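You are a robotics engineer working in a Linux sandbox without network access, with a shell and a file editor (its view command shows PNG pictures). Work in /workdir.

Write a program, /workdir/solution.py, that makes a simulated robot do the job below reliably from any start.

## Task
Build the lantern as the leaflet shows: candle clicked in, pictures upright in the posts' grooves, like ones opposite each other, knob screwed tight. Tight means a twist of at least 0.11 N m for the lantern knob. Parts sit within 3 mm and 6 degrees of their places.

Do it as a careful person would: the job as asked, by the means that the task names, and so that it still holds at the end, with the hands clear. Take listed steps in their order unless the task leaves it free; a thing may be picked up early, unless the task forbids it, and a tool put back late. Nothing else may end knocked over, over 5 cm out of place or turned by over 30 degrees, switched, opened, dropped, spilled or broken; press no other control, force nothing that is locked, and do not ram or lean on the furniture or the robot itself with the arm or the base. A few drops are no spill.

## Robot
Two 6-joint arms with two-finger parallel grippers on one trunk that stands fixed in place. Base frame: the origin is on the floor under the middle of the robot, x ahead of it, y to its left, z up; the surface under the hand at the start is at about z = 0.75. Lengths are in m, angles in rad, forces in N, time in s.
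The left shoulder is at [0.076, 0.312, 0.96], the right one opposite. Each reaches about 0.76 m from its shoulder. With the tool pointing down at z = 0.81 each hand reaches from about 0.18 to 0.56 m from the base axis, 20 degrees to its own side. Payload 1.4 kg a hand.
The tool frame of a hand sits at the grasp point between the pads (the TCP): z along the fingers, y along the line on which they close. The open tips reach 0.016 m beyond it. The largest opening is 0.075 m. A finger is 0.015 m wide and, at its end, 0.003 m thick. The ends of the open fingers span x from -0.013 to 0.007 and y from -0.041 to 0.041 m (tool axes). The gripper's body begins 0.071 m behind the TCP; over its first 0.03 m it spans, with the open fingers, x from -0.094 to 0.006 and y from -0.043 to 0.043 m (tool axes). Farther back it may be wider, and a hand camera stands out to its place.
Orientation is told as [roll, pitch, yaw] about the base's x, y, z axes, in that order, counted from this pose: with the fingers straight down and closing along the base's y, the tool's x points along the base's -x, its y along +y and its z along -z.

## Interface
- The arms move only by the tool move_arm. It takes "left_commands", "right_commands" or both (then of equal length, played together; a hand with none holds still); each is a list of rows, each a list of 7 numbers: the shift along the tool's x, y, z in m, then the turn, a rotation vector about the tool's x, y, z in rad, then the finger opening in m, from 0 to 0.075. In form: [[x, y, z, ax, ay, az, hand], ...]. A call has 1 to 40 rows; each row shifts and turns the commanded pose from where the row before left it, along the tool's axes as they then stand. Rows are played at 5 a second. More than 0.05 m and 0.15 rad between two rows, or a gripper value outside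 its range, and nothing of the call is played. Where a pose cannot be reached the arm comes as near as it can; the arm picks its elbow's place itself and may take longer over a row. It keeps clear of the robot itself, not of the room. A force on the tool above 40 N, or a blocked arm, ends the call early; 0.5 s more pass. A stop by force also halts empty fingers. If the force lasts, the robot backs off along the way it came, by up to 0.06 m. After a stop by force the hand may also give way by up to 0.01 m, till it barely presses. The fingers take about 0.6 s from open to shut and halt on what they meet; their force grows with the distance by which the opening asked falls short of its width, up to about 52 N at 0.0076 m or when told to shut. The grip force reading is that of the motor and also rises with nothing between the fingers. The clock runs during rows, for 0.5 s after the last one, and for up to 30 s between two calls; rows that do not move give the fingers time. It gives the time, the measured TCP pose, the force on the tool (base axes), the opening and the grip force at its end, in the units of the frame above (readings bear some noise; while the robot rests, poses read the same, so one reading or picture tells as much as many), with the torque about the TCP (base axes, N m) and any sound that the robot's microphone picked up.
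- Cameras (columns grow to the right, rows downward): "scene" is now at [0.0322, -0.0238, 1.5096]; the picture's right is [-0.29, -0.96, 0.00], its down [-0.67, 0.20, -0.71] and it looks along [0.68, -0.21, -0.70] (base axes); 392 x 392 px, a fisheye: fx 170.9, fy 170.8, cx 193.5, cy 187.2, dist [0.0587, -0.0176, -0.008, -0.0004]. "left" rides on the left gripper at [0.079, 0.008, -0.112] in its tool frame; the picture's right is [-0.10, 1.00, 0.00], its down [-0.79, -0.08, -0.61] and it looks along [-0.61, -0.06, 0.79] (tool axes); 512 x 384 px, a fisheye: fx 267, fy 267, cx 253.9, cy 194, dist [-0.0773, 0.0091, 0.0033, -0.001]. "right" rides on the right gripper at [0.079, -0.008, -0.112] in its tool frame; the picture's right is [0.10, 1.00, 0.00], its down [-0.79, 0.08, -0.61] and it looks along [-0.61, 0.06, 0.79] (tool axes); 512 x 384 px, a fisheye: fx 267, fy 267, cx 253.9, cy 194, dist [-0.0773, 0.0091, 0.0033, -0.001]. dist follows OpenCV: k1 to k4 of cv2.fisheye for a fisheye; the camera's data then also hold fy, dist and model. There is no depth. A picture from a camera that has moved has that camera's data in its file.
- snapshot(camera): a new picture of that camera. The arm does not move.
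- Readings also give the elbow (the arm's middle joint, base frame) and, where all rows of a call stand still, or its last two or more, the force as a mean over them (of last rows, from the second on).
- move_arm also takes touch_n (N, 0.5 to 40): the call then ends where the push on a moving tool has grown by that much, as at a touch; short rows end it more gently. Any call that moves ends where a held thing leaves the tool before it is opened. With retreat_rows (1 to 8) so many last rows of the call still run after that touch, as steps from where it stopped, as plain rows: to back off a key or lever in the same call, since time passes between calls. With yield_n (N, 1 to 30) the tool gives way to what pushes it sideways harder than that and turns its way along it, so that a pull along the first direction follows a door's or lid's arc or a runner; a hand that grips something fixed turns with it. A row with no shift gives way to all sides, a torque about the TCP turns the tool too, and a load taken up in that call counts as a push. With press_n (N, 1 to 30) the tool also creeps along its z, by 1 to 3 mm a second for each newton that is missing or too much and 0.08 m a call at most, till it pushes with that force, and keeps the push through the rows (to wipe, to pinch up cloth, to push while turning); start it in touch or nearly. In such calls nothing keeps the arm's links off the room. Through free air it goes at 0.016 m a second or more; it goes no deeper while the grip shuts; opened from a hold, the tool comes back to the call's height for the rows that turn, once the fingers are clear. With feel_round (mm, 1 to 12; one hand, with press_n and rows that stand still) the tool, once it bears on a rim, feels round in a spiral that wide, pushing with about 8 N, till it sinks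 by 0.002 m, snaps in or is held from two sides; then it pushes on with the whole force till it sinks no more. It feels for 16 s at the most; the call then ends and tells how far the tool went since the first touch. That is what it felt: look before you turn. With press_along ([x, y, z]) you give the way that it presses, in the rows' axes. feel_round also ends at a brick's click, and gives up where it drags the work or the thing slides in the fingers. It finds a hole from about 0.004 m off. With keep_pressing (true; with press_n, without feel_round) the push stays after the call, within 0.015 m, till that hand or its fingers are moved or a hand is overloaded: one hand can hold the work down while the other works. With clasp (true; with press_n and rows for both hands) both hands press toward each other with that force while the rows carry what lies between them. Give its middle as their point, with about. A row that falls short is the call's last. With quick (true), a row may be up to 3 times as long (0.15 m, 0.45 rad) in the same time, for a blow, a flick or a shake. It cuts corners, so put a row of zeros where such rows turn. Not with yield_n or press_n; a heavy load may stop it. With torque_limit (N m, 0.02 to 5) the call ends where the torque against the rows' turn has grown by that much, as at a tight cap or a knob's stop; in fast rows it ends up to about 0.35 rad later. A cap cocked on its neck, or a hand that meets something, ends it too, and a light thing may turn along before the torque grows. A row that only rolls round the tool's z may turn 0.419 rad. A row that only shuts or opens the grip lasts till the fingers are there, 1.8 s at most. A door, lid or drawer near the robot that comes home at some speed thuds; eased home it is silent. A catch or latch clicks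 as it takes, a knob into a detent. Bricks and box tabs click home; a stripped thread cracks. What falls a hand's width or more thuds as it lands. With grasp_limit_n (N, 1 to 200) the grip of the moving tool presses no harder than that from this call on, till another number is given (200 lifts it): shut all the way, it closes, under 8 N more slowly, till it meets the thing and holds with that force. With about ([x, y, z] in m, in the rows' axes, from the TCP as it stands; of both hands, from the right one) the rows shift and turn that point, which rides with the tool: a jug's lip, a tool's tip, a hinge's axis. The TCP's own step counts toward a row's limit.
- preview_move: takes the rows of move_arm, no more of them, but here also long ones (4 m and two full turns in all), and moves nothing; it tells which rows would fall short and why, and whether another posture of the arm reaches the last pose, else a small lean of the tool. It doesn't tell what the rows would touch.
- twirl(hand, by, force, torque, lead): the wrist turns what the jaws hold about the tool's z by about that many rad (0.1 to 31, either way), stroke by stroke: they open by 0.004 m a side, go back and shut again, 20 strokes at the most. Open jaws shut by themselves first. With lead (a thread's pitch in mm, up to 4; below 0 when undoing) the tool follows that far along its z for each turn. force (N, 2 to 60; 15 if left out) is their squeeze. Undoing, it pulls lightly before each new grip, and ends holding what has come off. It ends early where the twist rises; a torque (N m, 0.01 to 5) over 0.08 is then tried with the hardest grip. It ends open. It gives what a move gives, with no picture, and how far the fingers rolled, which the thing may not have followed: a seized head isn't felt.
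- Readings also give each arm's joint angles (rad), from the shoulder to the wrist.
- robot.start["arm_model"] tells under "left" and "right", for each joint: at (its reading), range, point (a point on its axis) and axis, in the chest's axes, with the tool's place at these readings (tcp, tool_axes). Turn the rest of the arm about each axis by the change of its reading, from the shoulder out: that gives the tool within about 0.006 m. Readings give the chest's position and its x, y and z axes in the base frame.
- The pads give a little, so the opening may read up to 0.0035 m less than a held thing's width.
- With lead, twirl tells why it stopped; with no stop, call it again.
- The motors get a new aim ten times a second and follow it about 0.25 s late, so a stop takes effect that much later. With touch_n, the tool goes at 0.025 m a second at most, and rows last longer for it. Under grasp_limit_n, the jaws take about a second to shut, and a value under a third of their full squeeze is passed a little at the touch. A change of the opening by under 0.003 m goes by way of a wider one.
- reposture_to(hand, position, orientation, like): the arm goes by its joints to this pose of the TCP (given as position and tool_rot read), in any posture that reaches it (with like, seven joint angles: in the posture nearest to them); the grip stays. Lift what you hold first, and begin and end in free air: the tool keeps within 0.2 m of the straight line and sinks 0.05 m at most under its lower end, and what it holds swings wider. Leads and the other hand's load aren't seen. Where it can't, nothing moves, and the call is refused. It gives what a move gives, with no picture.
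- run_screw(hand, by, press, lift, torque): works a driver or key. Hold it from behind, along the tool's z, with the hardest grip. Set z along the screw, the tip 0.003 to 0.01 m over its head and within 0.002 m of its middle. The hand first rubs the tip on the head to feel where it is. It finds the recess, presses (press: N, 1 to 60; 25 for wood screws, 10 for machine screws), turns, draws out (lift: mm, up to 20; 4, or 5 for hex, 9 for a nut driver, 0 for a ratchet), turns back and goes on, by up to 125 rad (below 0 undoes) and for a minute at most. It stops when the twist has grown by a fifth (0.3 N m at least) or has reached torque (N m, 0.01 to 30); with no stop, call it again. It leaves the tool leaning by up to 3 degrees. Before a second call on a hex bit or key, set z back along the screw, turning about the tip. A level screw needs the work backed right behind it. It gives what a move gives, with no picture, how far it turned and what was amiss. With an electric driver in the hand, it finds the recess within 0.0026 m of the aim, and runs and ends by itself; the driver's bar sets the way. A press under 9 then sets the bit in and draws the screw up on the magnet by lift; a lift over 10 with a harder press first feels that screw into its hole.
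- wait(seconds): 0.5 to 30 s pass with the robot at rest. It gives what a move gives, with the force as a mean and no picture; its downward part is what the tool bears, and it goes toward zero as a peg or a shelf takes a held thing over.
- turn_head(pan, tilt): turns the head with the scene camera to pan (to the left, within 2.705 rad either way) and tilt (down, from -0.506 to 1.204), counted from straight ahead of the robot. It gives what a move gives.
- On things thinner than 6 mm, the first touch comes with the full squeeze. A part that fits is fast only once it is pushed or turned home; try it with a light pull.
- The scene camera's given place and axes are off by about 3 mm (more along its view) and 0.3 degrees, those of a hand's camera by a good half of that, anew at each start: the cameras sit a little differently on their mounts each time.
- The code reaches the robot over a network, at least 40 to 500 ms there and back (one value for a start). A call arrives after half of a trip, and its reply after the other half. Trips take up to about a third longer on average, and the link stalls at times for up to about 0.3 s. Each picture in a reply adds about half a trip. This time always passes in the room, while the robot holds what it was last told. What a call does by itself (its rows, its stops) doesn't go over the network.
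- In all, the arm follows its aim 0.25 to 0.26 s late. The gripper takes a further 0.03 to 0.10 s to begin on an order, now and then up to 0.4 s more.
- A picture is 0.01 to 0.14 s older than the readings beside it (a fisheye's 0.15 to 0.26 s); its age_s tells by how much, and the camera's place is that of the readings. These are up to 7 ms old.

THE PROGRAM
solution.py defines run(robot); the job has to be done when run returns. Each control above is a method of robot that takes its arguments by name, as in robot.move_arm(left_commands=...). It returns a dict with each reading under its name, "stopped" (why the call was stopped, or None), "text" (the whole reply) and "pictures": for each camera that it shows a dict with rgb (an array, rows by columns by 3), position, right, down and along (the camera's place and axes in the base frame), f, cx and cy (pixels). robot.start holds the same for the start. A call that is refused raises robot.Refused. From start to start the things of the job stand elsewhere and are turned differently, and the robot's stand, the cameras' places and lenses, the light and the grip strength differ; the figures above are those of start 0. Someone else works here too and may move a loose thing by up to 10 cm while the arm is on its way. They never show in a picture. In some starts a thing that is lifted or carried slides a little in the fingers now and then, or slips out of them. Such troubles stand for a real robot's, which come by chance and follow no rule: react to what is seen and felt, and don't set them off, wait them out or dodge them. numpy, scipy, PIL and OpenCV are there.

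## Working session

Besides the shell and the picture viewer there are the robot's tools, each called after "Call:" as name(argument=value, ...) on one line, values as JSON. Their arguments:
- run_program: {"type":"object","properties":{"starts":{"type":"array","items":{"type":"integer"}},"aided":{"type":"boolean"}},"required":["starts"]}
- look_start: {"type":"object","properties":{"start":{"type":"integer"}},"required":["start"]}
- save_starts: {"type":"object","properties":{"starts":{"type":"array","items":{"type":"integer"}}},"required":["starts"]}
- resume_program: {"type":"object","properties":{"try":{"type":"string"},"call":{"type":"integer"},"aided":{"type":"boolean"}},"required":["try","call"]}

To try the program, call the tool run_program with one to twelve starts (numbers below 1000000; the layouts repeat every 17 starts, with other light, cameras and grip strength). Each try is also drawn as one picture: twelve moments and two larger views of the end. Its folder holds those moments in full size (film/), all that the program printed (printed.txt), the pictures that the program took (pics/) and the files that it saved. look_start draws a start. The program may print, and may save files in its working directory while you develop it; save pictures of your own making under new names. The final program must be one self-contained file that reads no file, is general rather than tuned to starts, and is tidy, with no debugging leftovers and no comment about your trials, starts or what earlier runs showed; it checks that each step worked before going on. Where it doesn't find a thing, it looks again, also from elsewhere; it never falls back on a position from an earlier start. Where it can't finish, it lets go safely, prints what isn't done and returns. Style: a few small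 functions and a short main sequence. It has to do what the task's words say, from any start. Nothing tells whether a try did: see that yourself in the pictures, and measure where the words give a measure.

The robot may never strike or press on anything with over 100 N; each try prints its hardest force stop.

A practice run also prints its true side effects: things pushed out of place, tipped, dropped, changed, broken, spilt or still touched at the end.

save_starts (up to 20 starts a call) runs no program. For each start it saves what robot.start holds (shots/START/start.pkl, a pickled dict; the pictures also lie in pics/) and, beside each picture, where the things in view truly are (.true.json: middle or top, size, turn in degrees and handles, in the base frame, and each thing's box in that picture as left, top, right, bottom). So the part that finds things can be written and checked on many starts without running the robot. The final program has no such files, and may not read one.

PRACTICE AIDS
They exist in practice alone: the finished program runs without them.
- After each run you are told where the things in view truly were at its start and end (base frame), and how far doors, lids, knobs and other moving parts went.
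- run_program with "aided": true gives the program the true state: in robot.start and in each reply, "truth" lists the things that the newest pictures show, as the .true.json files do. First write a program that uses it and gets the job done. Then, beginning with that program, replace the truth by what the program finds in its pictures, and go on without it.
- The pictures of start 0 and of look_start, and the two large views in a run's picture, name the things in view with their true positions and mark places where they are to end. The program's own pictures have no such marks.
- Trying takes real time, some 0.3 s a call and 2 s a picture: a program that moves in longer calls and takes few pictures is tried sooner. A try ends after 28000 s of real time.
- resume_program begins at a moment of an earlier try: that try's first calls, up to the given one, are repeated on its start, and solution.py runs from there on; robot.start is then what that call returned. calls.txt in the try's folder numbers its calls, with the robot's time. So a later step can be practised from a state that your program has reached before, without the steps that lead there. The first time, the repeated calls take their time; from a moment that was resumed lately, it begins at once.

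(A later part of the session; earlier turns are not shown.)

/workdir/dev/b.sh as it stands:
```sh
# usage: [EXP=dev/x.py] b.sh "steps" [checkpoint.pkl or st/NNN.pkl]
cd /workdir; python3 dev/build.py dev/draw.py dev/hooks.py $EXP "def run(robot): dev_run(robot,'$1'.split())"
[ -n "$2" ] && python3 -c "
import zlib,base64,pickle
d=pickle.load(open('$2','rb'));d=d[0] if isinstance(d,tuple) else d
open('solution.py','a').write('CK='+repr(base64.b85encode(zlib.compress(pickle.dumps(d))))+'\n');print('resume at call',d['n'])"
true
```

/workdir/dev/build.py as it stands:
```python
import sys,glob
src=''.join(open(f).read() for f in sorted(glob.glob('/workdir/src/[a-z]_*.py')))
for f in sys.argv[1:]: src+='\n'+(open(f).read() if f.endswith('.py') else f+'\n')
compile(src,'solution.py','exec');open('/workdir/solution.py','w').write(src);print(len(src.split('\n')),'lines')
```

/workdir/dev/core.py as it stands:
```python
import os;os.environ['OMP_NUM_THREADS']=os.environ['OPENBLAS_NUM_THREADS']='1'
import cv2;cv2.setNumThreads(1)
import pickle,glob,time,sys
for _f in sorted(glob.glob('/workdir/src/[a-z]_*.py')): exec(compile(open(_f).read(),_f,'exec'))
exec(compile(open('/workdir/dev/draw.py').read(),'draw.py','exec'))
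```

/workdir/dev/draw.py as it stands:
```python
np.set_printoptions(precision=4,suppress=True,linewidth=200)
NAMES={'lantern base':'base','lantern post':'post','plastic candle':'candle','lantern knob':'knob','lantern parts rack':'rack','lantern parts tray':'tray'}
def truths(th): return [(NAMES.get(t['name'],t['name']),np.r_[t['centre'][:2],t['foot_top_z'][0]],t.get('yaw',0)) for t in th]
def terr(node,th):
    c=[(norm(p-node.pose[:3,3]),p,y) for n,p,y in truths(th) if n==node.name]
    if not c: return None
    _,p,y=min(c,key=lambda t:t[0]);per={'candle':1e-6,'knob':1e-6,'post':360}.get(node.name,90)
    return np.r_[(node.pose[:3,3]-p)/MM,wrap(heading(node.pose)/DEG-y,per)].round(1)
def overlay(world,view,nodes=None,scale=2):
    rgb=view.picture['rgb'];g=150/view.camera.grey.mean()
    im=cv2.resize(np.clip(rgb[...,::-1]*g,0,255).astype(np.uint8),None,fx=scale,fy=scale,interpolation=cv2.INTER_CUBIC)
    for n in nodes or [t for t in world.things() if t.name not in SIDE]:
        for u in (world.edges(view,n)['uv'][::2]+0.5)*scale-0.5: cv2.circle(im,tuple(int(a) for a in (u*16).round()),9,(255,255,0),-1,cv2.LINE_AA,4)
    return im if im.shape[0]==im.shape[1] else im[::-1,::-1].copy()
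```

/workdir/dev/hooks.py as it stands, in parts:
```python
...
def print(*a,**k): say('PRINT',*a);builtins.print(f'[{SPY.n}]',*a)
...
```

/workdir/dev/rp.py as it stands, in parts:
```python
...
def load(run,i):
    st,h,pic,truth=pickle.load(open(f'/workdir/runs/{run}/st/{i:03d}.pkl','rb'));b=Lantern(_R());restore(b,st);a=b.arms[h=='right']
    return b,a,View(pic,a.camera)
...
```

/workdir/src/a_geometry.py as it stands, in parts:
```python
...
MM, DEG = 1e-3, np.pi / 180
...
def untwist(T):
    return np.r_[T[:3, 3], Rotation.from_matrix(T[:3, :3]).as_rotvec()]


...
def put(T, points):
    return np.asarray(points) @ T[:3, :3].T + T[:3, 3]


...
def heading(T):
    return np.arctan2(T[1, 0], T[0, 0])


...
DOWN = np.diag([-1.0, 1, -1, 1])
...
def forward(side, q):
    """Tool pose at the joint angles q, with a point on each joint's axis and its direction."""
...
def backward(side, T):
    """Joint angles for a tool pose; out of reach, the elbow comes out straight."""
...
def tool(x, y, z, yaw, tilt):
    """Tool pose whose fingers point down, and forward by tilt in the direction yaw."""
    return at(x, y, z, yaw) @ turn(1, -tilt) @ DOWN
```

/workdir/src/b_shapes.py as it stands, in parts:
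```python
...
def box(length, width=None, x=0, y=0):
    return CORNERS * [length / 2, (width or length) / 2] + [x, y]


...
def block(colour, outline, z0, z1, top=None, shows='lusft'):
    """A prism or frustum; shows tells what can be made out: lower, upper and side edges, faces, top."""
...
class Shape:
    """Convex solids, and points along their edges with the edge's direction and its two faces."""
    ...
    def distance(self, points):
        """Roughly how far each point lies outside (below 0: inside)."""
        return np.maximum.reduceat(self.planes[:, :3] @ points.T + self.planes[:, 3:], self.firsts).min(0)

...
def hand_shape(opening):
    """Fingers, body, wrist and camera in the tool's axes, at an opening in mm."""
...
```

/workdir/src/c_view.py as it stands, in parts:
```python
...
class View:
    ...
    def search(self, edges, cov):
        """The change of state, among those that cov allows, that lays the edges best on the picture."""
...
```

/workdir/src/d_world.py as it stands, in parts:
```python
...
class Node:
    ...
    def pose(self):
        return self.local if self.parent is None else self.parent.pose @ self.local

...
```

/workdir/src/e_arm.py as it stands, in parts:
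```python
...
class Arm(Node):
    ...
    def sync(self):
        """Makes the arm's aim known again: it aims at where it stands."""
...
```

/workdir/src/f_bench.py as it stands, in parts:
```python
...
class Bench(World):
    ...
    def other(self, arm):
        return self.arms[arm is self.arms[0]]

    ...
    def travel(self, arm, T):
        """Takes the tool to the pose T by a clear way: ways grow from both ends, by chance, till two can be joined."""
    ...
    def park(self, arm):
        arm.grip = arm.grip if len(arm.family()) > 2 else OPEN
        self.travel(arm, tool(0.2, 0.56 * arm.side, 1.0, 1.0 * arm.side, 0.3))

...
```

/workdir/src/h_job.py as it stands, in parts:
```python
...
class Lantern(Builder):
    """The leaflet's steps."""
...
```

```bash
cd /workdir
cat > dev/xp6.py <<'E'
def exp(s):
    rng=np.random.default_rng(int(abs(s.arms[0].q[0])*1e4));out=[];t0=time.time()
    for a in s.arms: a.sync();s.park(a)
    def probe(arm,poses,kind):
        last=forward(arm.side,arm.aim)[0];mid=tool(0.33,0.3*arm.side,1.0,0,0.3);P=[last,mid]+poses
        rows=[[*untwist(inv(a)@b).tolist(),arm.grip] for a,b in zip(P,P[1:])]
        try: r=s.robot.preview_move(**{arm.name+'_commands':rows})['text']
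        except s.robot.Refused as e: r='REFUSED '+str(e)
        o=s.other(arm);out.append((kind,arm.side,poses,forward(o.side,o.q)[0],r))
    for n in range(30):
        arm=s.arms[n%2];y=rng.uniform(-0.15,0.2)*arm.side;z=rng.uniform(0.78,0.97);yaw=rng.uniform(-1.2,0.9)*arm.side;t=rng.uniform(0.1,0.8)
        probe(arm,[tool(x,y,z,yaw,t) for x in np.arange(0.36,0.18,-0.005)],'body')
    for m in range(3):
        R=s.arms[1];s.travel(R,tool(rng.uniform(0.27,0.38),rng.uniform(-0.14,-0.05),rng.uniform(0.92,0.98),rng.uniform(0.3,1.5),rng.uniform(0.1,0.6)))
        for n in range(12):
            x=R.pose[0,3]+rng.uniform(-0.05,0.1);z=rng.uniform(0.86,1.0);yaw=rng.uniform(-1.6,0.5);t=rng.uniform(0.1,0.7)
            probe(s.arms[0],[tool(x,R.pose[1,3]+y,z,yaw,t) for y in np.arange(0.21,0.0,-0.006)],'arm')
    pickle.dump(out,open('probe.pkl','wb'));print('wall',round(t0)%10000,round(time.time())%10000)
Lantern.exp=exp
E
EXP=dev/xp6.py sh dev/b.sh exp
```

```text
1260 lines
```

Call:
run_program(starts=[0,1,2,3])

```text
start 0: the program ran to its end; ended at 47 s after 73 calls; force stops 0; side effects: none; picture: runs/020_start0/film.png
truly, at the start (base frame, m): lantern base middle [0.566, -0.003, 0.765], turned 171.0 degrees; lantern post middle [0.445, 0.135, 0.819], turned -90.0 degrees; lantern post middle [0.497, 0.135, 0.819], turned 90.0 degrees; lantern post middle [0.549, 0.135, 0.819], turned 0.0 degrees; lantern post middle [0.601, 0.135, 0.819], turned -180.0 degrees; blossom panel middle [0.443, 0.26, 0.806], turned -90.0 degrees; fish panel middle [0.495, 0.26, 0.806], turned -90.0 degrees; blossom panel middle [0.599, 0.26, 0.806], turned -90.0 degrees; fish panel middle [0.547, 0.26, 0.806], turned -90.0 degrees; top frame middle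 [0.439, -0.24, 0.798], turned -3.0 degrees; large roof middle [0.611, -0.202, 0.772], turned -94.0 degrees; small roof middle [0.57, -0.335, 0.769], turned -93.0 degrees; plastic candle middle [0.365, 0.174, 0.776], turned -104.0 degrees; lantern knob middle [0.476, -0.388, 0.773], turned 86.0 degrees; lantern parts tray middle [0.533, -0.257, 0.755], turned -94.0 degrees; lantern parts rack middle [0.545, 0.22, 0.76], turned -90.0 degrees
truly, at the end (base frame, m): lantern base middle [0.566, -0.003, 0.765], turned 171.0 degrees; lantern post middle [0.445, 0.135, 0.819], turned -90.0 degrees; lantern post middle [0.497, 0.135, 0.819], turned 90.0 degrees; lantern post middle [0.549, 0.135, 0.819], turned 0.0 degrees; lantern post middle [0.601, 0.135, 0.819], turned -180.0 degrees; blossom panel middle [0.443, 0.26, 0.806], turned -90.0 degrees; fish panel middle [0.495, 0.26, 0.806], turned -90.0 degrees; blossom panel middle [0.599, 0.26, 0.806], turned -90.0 degrees; fish panel middle [0.547, 0.26, 0.806], turned -90.0 degrees; top frame middle [0.439, -0.24, 0.798], turned -3.0 degrees; large roof middle [0.611, -0.202, 0.772], turned -94.0 degrees; small roof middle [0.57, -0.335, 0.769], turned -93.0 degrees; plastic candle middle [0.365, 0.174, 0.776], turned -104.0 degrees; lantern knob middle [0.476, -0.388, 0.773], turned 86.0 degrees; lantern parts tray middle [0.533, -0.257, 0.755], turned -94.0 degrees; lantern parts rack middle [0.545, 0.22, 0.76], turned -90.0 degrees
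[73] wall 2660 2725
[73] end, real 65 cpu 1

start 1: the program ran to its end; ended at 40 s after 73 calls; force stops 0; side effects: none; picture: runs/020_start1/film.png
truly, at the start (base frame, m): lantern base middle [0.355, -0.03, 0.765], turned 79.0 degrees; lantern post middle [0.308, 0.148, 0.819], turned -91.0 degrees; lantern post middle [0.36, 0.147, 0.819], turned 89.0 degrees; lantern post middle [0.412, 0.146, 0.819], turned -1.0 degrees; lantern post middle [0.464, 0.145, 0.819], turned 179.0 degrees; blossom panel middle [0.308, 0.273, 0.806], turned -91.0 degrees; fish panel middle [0.36, 0.272, 0.806], turned -91.0 degrees; blossom panel middle [0.464, 0.27, 0.806], turned -91.0 degrees; fish panel middle [0.412, 0.271, 0.806], turned -91.0 degrees; top frame middle [0.318, -0.254, 0.798], turned -167.0 degrees; large roof middle [0.474, -0.22, 0.772], turned -90.0 degrees; small roof middle [0.474, -0.37, 0.769], turned -90.0 degrees; plastic candle middle [0.231, 0.179, 0.776], turned -180.0 degrees; lantern knob middle [0.262, -0.362, 0.773], turned -116.0 degrees; lantern parts rack middle [0.409, 0.231, 0.76], turned -91.0 degrees; lantern parts tray middle [0.4, -0.28, 0.755], turned -90.0 degrees
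truly, at the end (base frame, m): lantern base middle [0.355, -0.03, 0.765], turned 79.0 degrees; lantern post middle [0.308, 0.148, 0.819], turned -91.0 degrees; lantern post middle [0.36, 0.147, 0.819], turned 89.0 degrees; lantern post middle [0.412, 0.146, 0.819], turned -1.0 degrees; lantern post middle [0.464, 0.145, 0.819], turned 179.0 degrees; blossom panel middle [0.308, 0.273, 0.806], turned -91.0 degrees; fish panel middle [0.36, 0.272, 0.806], turned -91.0 degrees; blossom panel middle [0.464, 0.27, 0.806], turned -91.0 degrees; fish panel middle [0.412, 0.271, 0.806], turned -91.0 degrees; top frame middle [0.318, -0.254, 0.798], turned -167.0 degrees; large roof middle [0.474, -0.22, 0.772], turned -90.0 degrees; small roof middle [0.474, -0.37, 0.769], turned -90.0 degrees; plastic candle middle [0.231, 0.179, 0.776], turned -180.0 degrees; lantern knob middle [0.262, -0.362, 0.773], turned -116.0 degrees; lantern parts tray middle [0.4, -0.28, 0.755], turned -90.0 degrees; lantern parts rack middle [0.409, 0.231, 0.76], turned -91.0 degrees
[73] wall 2660 2719
[73] end, real 59 cpu 1

start 2: the program ran to its end; ended at 29 s after 73 calls; force stops 0; side effects: none; picture: runs/020_start2/film.png
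truly, at the start (base frame, m): lantern base middle [0.346, -0.16, 0.765], turned 27.0 degrees; lantern post middle [0.34, 0.003, 0.819], turned -93.0 degrees; lantern post middle [0.392, 0.0, 0.819], turned 87.0 degrees; lantern post middle [0.444, -0.003, 0.819], turned -3.0 degrees; lantern post middle [0.496, -0.006, 0.819], turned 177.0 degrees; blossom panel middle [0.346, 0.128, 0.806], turned -93.0 degrees; fish panel middle [0.398, 0.125, 0.806], turned -93.0 degrees; blossom panel middle [0.502, 0.119, 0.806], turned -93.0 degrees; fish panel middle [0.45, 0.122, 0.806], turned -93.0 degrees; top frame middle [0.369, -0.399, 0.798], turned -80.0 degrees; large roof middle [0.524, -0.37, 0.772], turned -90.0 degrees; small roof middle [0.524, -0.52, 0.769], turned -90.0 degrees; plastic candle middle [0.515, -0.116, 0.776], turned 95.0 degrees; lantern knob middle [0.268, -0.343, 0.769], turned -109.0 degrees; lantern parts tray middle [0.45, -0.43, 0.755], turned -90.0 degrees; lantern parts rack middle [0.445, 0.082, 0.76], turned -93.0 degrees
truly, at the end (base frame, m): lantern base middle [0.346, -0.16, 0.765], turned 27.0 degrees; lantern post middle [0.34, 0.003, 0.819], turned -93.0 degrees; lantern post middle [0.392, 0.0, 0.819], turned 87.0 degrees; lantern post middle [0.444, -0.003, 0.819], turned -3.0 degrees; lantern post middle [0.496, -0.006, 0.819], turned 177.0 degrees; blossom panel middle [0.346, 0.128, 0.806], turned -93.0 degrees; fish panel middle [0.398, 0.125, 0.806], turned -93.0 degrees; blossom panel middle [0.502, 0.119, 0.806], turned -93.0 degrees; fish panel middle [0.45, 0.122, 0.806], turned -93.0 degrees; top frame middle [0.369, -0.399, 0.798], turned -80.0 degrees; large roof middle [0.524, -0.37, 0.772], turned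 -90.0 degrees; small roof middle [0.524, -0.52, 0.769], turned -90.0 degrees; plastic candle middle [0.515, -0.116, 0.776], turned 95.0 degrees; lantern knob middle [0.268, -0.343, 0.769], turned -109.0 degrees; lantern parts rack middle [0.445, 0.082, 0.76], turned -93.0 degrees; lantern parts tray middle [0.45, -0.43, 0.755], turned -90.0 degrees
[73] wall 2660 2713
[73] end, real 53 cpu 1

start 3: the program ran to its end; ended at 39 s after 73 calls; force stops 0; side effects: none; picture: runs/020_start3/film.png
truly, at the start (base frame, m): lantern base middle [0.404, -0.109, 0.765], turned 64.0 degrees; lantern post middle [0.383, 0.041, 0.819], turned -92.0 degrees; lantern post middle [0.436, 0.039, 0.819], turned 88.0 degrees; lantern post middle [0.487, 0.038, 0.819], turned -2.0 degrees; lantern post middle [0.539, 0.036, 0.819], turned 178.0 degrees; blossom panel middle [0.386, 0.166, 0.806], turned -92.0 degrees; fish panel middle [0.438, 0.164, 0.806], turned -92.0 degrees; blossom panel middle [0.542, 0.161, 0.806], turned -92.0 degrees; fish panel middle [0.49, 0.162, 0.806], turned -92.0 degrees; top frame middle [0.399, -0.306, 0.798], turned -89.0 degrees; large roof middle [0.56, -0.31, 0.772], turned -89.0 degrees; small roof middle [0.564, -0.46, 0.769], turned -89.0 degrees; plastic candle middle [0.493, 0.253, 0.779], turned 76.0 degrees; lantern knob middle [0.38, -0.51, 0.773], turned 59.0 degrees; lantern parts tray middle [0.488, -0.372, 0.755], turned -89.0 degrees; lantern parts rack middle [0.486, 0.123, 0.76], turned -92.0 degrees
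truly, at the end (base frame, m): lantern base middle [0.404, -0.109, 0.765], turned 64.0 degrees; lantern post middle [0.383, 0.041, 0.819], turned -92.0 degrees; lantern post middle [0.436, 0.039, 0.819], turned 88.0 degrees; lantern post middle [0.487, 0.038, 0.819], turned -2.0 degrees; lantern post middle [0.539, 0.036, 0.819], turned 178.0 degrees; blossom panel middle [0.386, 0.166, 0.806], turned -92.0 degrees; fish panel middle [0.438, 0.164, 0.806], turned -92.0 degrees; blossom panel middle [0.542, 0.161, 0.806], turned -92.0 degrees; fish panel middle [0.49, 0.162, 0.806], turned -92.0 degrees; top frame middle [0.399, -0.306, 0.798], turned -89.0 degrees; large roof middle [0.56, -0.31, 0.772], turned -89.0 degrees; small roof middle [0.564, -0.46, 0.769], turned -89.0 degrees; plastic candle middle [0.493, 0.253, 0.779], turned 76.0 degrees; lantern parts rack middle [0.486, 0.123, 0.76], turned -92.0 degrees; lantern parts tray middle [0.488, -0.372, 0.755], turned -89.0 degrees
[73] wall 2660 2717
[73] end, real 57 cpu 1
```

```bash
cd /workdir; python3 -c "
import pickle
o=pickle.load(open('runs/020_start0/probe.pkl','rb'))
for i in (0,1,2,31,32): print(o[i][-1][:700],'\n')"
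```

```text
left hand would fall short: row 36, 37 (row 36: the arm would meet the robot's body; short by 0.006 m and 0.0 rad; no clear posture reaches the last pose from here; it does with the tool turned by [0.0, 0.262, 0.0] rad about the base axes) 

right hand would fall short: row 34, 35, 36, 37 (row 34: the arm would meet the robot's body; short by 0.003 m and 0.0 rad; no clear posture reaches the last pose from here; it does with the tool turned by [-0.227, 0.419, 0.209] rad about the base axes) 

left hand would fall short: row 30, 31, 32, 33, 34, 35, 36, 37 (row 30: the arm would meet the robot's body; short by 0.005 m and 0.0 rad; no clear posture reaches the last pose from here) 

left hand would fall short: row 21, 22, 23, 24, 25, 26, 27, 28, 29, 30, 31, 32, 33, 34, 35, 36 (row 21: the arm would meet the other arm; short by 0.007 m and 0.0 rad; no clear posture reaches the last pose from here; it does with the tool turned by [-0.332, -0.401, 0.0] rad about the base axes) 

left hand would fall short: row 25, 26, 27, 28, 29, 30, 31, 32, 33, 34, 35, 36 (row 25: the arm would meet the other arm; short by 0.008 m and 0.0 rad; no clear posture reaches the last pose from here; it does with the tool turned by [-0.227, -0.436, 0.192] rad about the base axes) 
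```

```bash
cd /workdir; cat > dev/y2.py <<'E'
from core import *
import re
np.set_printoptions(precision=0,suppress=True,linewidth=200)
D=[]
for f in glob.glob('runs/020_*/probe.pkl'):
    for kind,side,poses,O,t in pickle.load(open(f,'rb')):
        m=re.search(r'\(row (\d+): ([^;]*)',t)
        if not m: D.append((kind,side,poses[-1],O,'free'));continue
        i=int(m[1])-2
        if i>0: D.append((kind,side,poses[i],O,m[2]))
pickle.dump(D,open('dev/probe.pkl','wb'))
H=hand_shape(75);body=Shape(block('black', box(400, 1000, -45), 700, 890), block('black', box(100, 100, -60), 890, 1400),step=50*MM)
print(collections.Counter((k,w) for k,_,_,_,w in D))
def g(T,S,U): return S.distance(put(inv(U)@T,H.points)).min()/MM
for k,w in (('body','body'),('body','free'),('arm','other')):
    r=sorted((g(T,body,np.eye(4)) if k=='body' else min(g(T,H,O),g(O,H,T)),T[2,3]/MM,T[0,3]/MM) for kk,s,T,O,ww in D if kk==k and w in ww)
    print(k,w,np.array(r).T)
E
python3 dev/y2.py
```

```text
Counter({('arm', 'the arm would meet the other arm'): 129, ('body', 'free'): 62, ('body', "the arm would meet the robot's body"): 49, ('arm', 'joint 4 at its end (1 is at the shoulder)'): 12, ('body', 'joint 6 at its end (1 is at the shoulder)'): 3, ('arm', 'free'): 3})
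body body [[-39. -36. -32. -31. -31. -30. -29. -28. -26. -26. -25. -24. -24. -24. -23. -22. -22. -21. -19. -17. -16. -14. -13. -13. -12. -11.  -9.  -9.  -9.  -9.  -9.  -9.  -8.  -8.  -8.  -8.  -7.  -7.  -6.
   -6.  -6.  -6.  -6.  -2.  -2.   0.   6.  11.  37.]
 [841. 850. 798. 820. 798. 787. 833. 786. 810. 792. 816. 832. 792. 783. 819. 784. 788. 788. 818. 812. 835. 869. 854. 840. 852. 874. 864. 863. 858. 844. 790. 849. 874. 869. 824. 825. 837. 869. 862.
  876. 848. 851. 827. 807. 813. 810. 900. 873. 936.]
 [200. 230. 310. 225. 310. 315. 205. 315. 265. 315. 295. 220. 305. 315. 190. 295. 185. 230. 315. 280. 210. 195. 195. 205. 190. 185. 190. 200. 200. 190. 205. 205. 190. 190. 205. 210. 210. 195. 190.
  185. 185. 205. 200. 185. 220. 190. 195. 240. 220.]]
body free [[-13. -10.  -9.  -7.  -4.  -4.  -2.  -2.  -1.  -1.  -1.  -1.   1.   4.   4.   4.   4.   4.   5.   5.   7.   7.   7.   8.   9.   9.  10.  10.  11.  11.  12.  14.  15.  15.  16.  19.  20.  20.  24.
   24.  25.  25.  26.  27.  27.  28.  29.  30.  30.  30.  31.  31.  34.  34.  35.  39.  40.  43.  47.  58.  58.  61.]
 [877. 884. 858. 861. 885. 888. 892. 826. 891. 846. 876. 885. 908. 910. 903. 895. 928. 897. 885. 874. 914. 907. 874. 895. 915. 902. 857. 930. 907. 892. 915. 896. 908. 922. 919. 951. 926. 926. 916.
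  949. 932. 932. 933. 952. 921. 935. 935. 936. 941. 951. 959. 937. 940. 941. 945. 965. 946. 949. 954. 965. 965. 967.]
 [185. 185. 185. 185. 185. 185. 185. 185. 185. 185. 185. 185. 185. 185. 185. 185. 185. 185. 185. 185. 185. 185. 185. 185. 185. 185. 185. 185. 185. 185. 185. 185. 185. 185. 185. 185. 185. 185. 185.
  185. 185. 185. 185. 185. 185. 185. 185. 185. 185. 185. 185. 185. 185. 185. 185. 185. 185. 185. 185. 185. 185. 185.]]
arm other [[ -27.  -25.  -21.  -19.  -16.  -16.  -15.  -15.  -15.  -15.  -15.  -15.  -15.  -15.  -15.  -15.  -15.  -15.  -15.  -15.  -15.  -15.  -15.  -14.  -14.  -14.  -14.  -13.  -13.  -13.  -13.  -13.
   -12.  -12.  -12.  -12.  -11.  -11.  -11.  -10.   -9.   -9.   -9.   -9.   -9.   -9.   -8.   -8.   -8.   -8.   -7.   -7.   -7.   -7.   -7.   -6.   -6.   -6.   -6.   -6.   -6.   -6.   -6.   -5.
    -5.   -5.   -4.   -4.   -3.   -3.   -3.   -3.   -3.   -2.   -2.   -2.   -2.   -1.   -1.   -0.    0.    0.    0.    1.    1.    1.    2.    2.    2.    3.    3.    3.    5.    5.    6.    6.
     6.    6.    6.    7.    7.    7.    7.    9.    9.   10.   10.   10.   11.   11.   11.   11.   12.   12.   12.   14.   14.   15.   15.   17.   18.   19.   21.   21.   22.   23.   29.   33.
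    41.]
 [ 940.  993.  977.  969.  932.  998.  983.  926.  922.  988.  967.  932.  951.  901.  969.  921.  930.  908.  912.  970.  938.  936.  934.  979.  943.  970.  991.  988.  915.  865.  979.  981.
   946.  941.  875.  940.  904.  954.  868. 1000.  894.  868.  970.  971.  911.  981.  932.  989.  922.  946.  973.  970.  905.  972.  872.  902.  898.  867.  902.  923.  957.  867.  882.  904.
   967.  942.  871.  996.  923.  917.  908.  909.  943.  959.  960.  906.  912.  933.  980.  911.  882.  885.  921.  860.  895.  895.  878.  863.  929.  953.  901.  995.  921.  917.  961.  896.
   903.  874.  878.  979.  955.  936.  931.  925.  912.  889.  977.  894.  878.  907.  864.  973.  901.  918.  886.  866.  920.  926.  989.  870.  994.  978.  911.  913.  882.  888.  865.  872.
   863.]
 [ 312.  350.  354.  298.  390.  305.  346.  314.  313.  350.  346.  383.  433.  324.  292.  304.  356.  338.  261.  372.  270.  292.  383.  405.  283.  384.  327.  384.  381.  354.  339.  409.
   346.  359.  332.  429.  314.  396.  311.  347.  385.  399.  371.  376.  408.  402.  313.  325.  424.  410.  384.  283.  409.  339.  339.  319.  312.  309.  382.  372.  322.  355.  353.  407.
   337.  419.  398.  355.  387.  411.  359.  345.  302.  326.  281.  386.  326.  393.  436.  425.  328.  338.  371.  383.  296.  413.  422.  385.  387.  314.  444.  296.  344.  467.  366.  404.
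   357.  305.  373.  322.  295.  376.  359.  361.  400.  444.  331.  297.  470.  350.  345.  381.  469.  341.  425.  458.  292.  333.  371.  333.  337.  346.  309.  437.  287.  335.  402.  341.
   257.]]
```

```bash
cd /workdir; cat > dev/y3.py <<'E'
from core import *
np.set_printoptions(precision=0,suppress=True,linewidth=200)
D=pickle.load(open('dev/probe.pkl','rb'))
H=hand_shape(75);body=Shape(block('black', box(400, 1000, -45), 700, 890), block('black', box(100, 100, -60), 890, 1400),step=50*MM)
def g(T,S,U): return S.distance(put(inv(U)@T,H.points)).min()/MM
R=[]
for k,s,T,O,w in D:
    if k=='body' and 'body' in w:
        P=forward(s,backward(s,T))[1];R.append((g(T,body,np.eye(4)),s,T[:3,3]/MM,round(heading(T@DOWN)/DEG),round(np.arccos(-T[2,2])/DEG),put(T,[.09,0,-.135])/MM,P[3]/MM))
for r in sorted(R,key=lambda r:-r[0])[:14]: print(*r)
R=[]
for k,s,T,O,w in D:
    if k=='arm' and 'other' in w:
        a,b=put(T,H.points[::2]),put(O,H.points[::2]);d=norm(a[:,None]-b,axis=2);i,j=np.unravel_index(d.argmin(),d.shape)
        R.append((round(min(g(T,H,O),g(O,H,T))),round(d.min()/MM),H.points[::2][i]/MM,H.points[::2][j]/MM,(put(inv(O),T[:3,3]))/MM,put(inv(T),O[:3,3])/MM))
for r in sorted(R,key=lambda r:-r[0])[:14]: print(*r)
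E
python3 dev/y3.py; grep STOP runs/018_start1/log.txt | cut -c1-250
```

```text
36.973287153797884 -1 [ 220. -142.  936.] 43 43 [ 104. -249.  975.] [ 126. -233. 1143.]
10.82055197873799 -1 [ 240. -198.  873.] 16 36 [  93. -240.  928.] [ 145. -240. 1094.]
6.225876140931868 1 [195. 127. 900.] -48 44 [ 90. 245. 936.] [ 111.  230. 1104.]
0.295649697510586 -1 [190.  31. 810.] -14 11 [ 79.  58. 925.] [ 200.   26. 1056.]
-1.9573721670995692 1 [220. -15. 813.] 50 19 [ 137. -113.  912.] [ 217.  -33. 1058.]
-2.2152639895683945 1 [ 185. -137.  807.] -10 13 [  69. -117.  919.] [ 189. -131. 1053.]
-5.8798651844328145 -1 [200. -79. 827.] -31 15 [ 96. -17. 935.] [ 200.  -80. 1073.]
-6.0061109496887255 -1 [205. 139. 851.] 63 21 [144.  22. 946.] [ 189.   99. 1092.]
-6.099218712487531 1 [ 185. -113.  848.] -24 11 [ 80. -67. 962.] [ 191. -108. 1093.]
-6.328204179612412 1 [185. 130. 876.] -39 26 [ 77. 219. 958.] [ 143.  176. 1112.]
-6.363179233721178 -1 [190.  10. 862.] -41 14 [100.  89. 972.] [ 194.   13. 1108.]
-6.798405248577444 1 [195. -94. 869.] -57 21 [124.  18. 962.] [ 176.  -53. 1109.]
-6.976785645931405 -1 [210. 146. 837.] 55 20 [135.  39. 933.] [ 194.  111. 1078.]
-7.53361688411569 -1 [210. 144. 825.] 47 19 [121.  50. 922.] [ 194.  113. 1067.]
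41 51 [ -82.  -38. -185.] [-90.  59. -66.] [-48. 127. 148.] [ -68. -164.  -95.]
33 43 [ -82.  -38. -146.] [-75.  59. -62.] [-33. 142. 102.] [ -51. -154.  -74.]
29 35 [ -66.  -38. -200.] [-90.  59. -66.] [-50. 113. 138.] [  12. -139. -122.]
23 29 [-94. -43. -96.] [-29.  48. -18.] [-54. 113. 132.] [-167.  -32.  -63.]
22 29 [ -94.  -33. -101.] [-52.  54. -40.] [-66.  82. 122.] [-158.   -8.  -33.]
21 27 [ -82.  -38. -126.] [-94.   5. -71.] [-112.   67.   83.] [ -72. -133.  -36.]
21 27 [ -27.  -38. -151.] [-90.  59. -66.] [-89.  62. 101.] [ -22. -138.  -50.]
19 21 [ -2. -60. -69.] [-75.  60. -69.] [-68. 140.   2.] [  73. -137.   -6.]
18 26 [  9. -59. -64.] [-94.  24. -86.] [-187.   23.  -28.] [ 106. -158.  -13.]
17 24 [ -82.  -38. -146.] [-83.  59. -61.] [-29. 113. 109.] [ -97. -118.  -49.]
15 19 [ -19.  -43. -101.] [-94.  55. -69.] [-122.   59.   56.] [ -37. -141.  -14.]
15 22 [  90.  -25. -118.] [-84.  60. -69.] [-191.  -12.  -22.] [ 135. -132.  -38.]
14 19 [ -82.  -38. -165.] [-94.  -5. -71.] [-124.  -14.  124.] [-136.  -92.  -63.]
14 17 [   1.  -43. -101.] [-94.  55. -69.] [-141.   56.   41.] [  -5. -155.  -21.]
[297 562s]    STOP move_arm None left hand out of reach, approached as far as the arm can: row 1 (row 1: the arm would meet the robot's body; short by 0.0 m and 0.0 rad) 
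[312 594s]    STOP move_arm None left hand out of reach, approached as far as the arm can: row 1 (row 1: the arm would meet the other arm; short by 0.006 m and 0.017 rad) 
```

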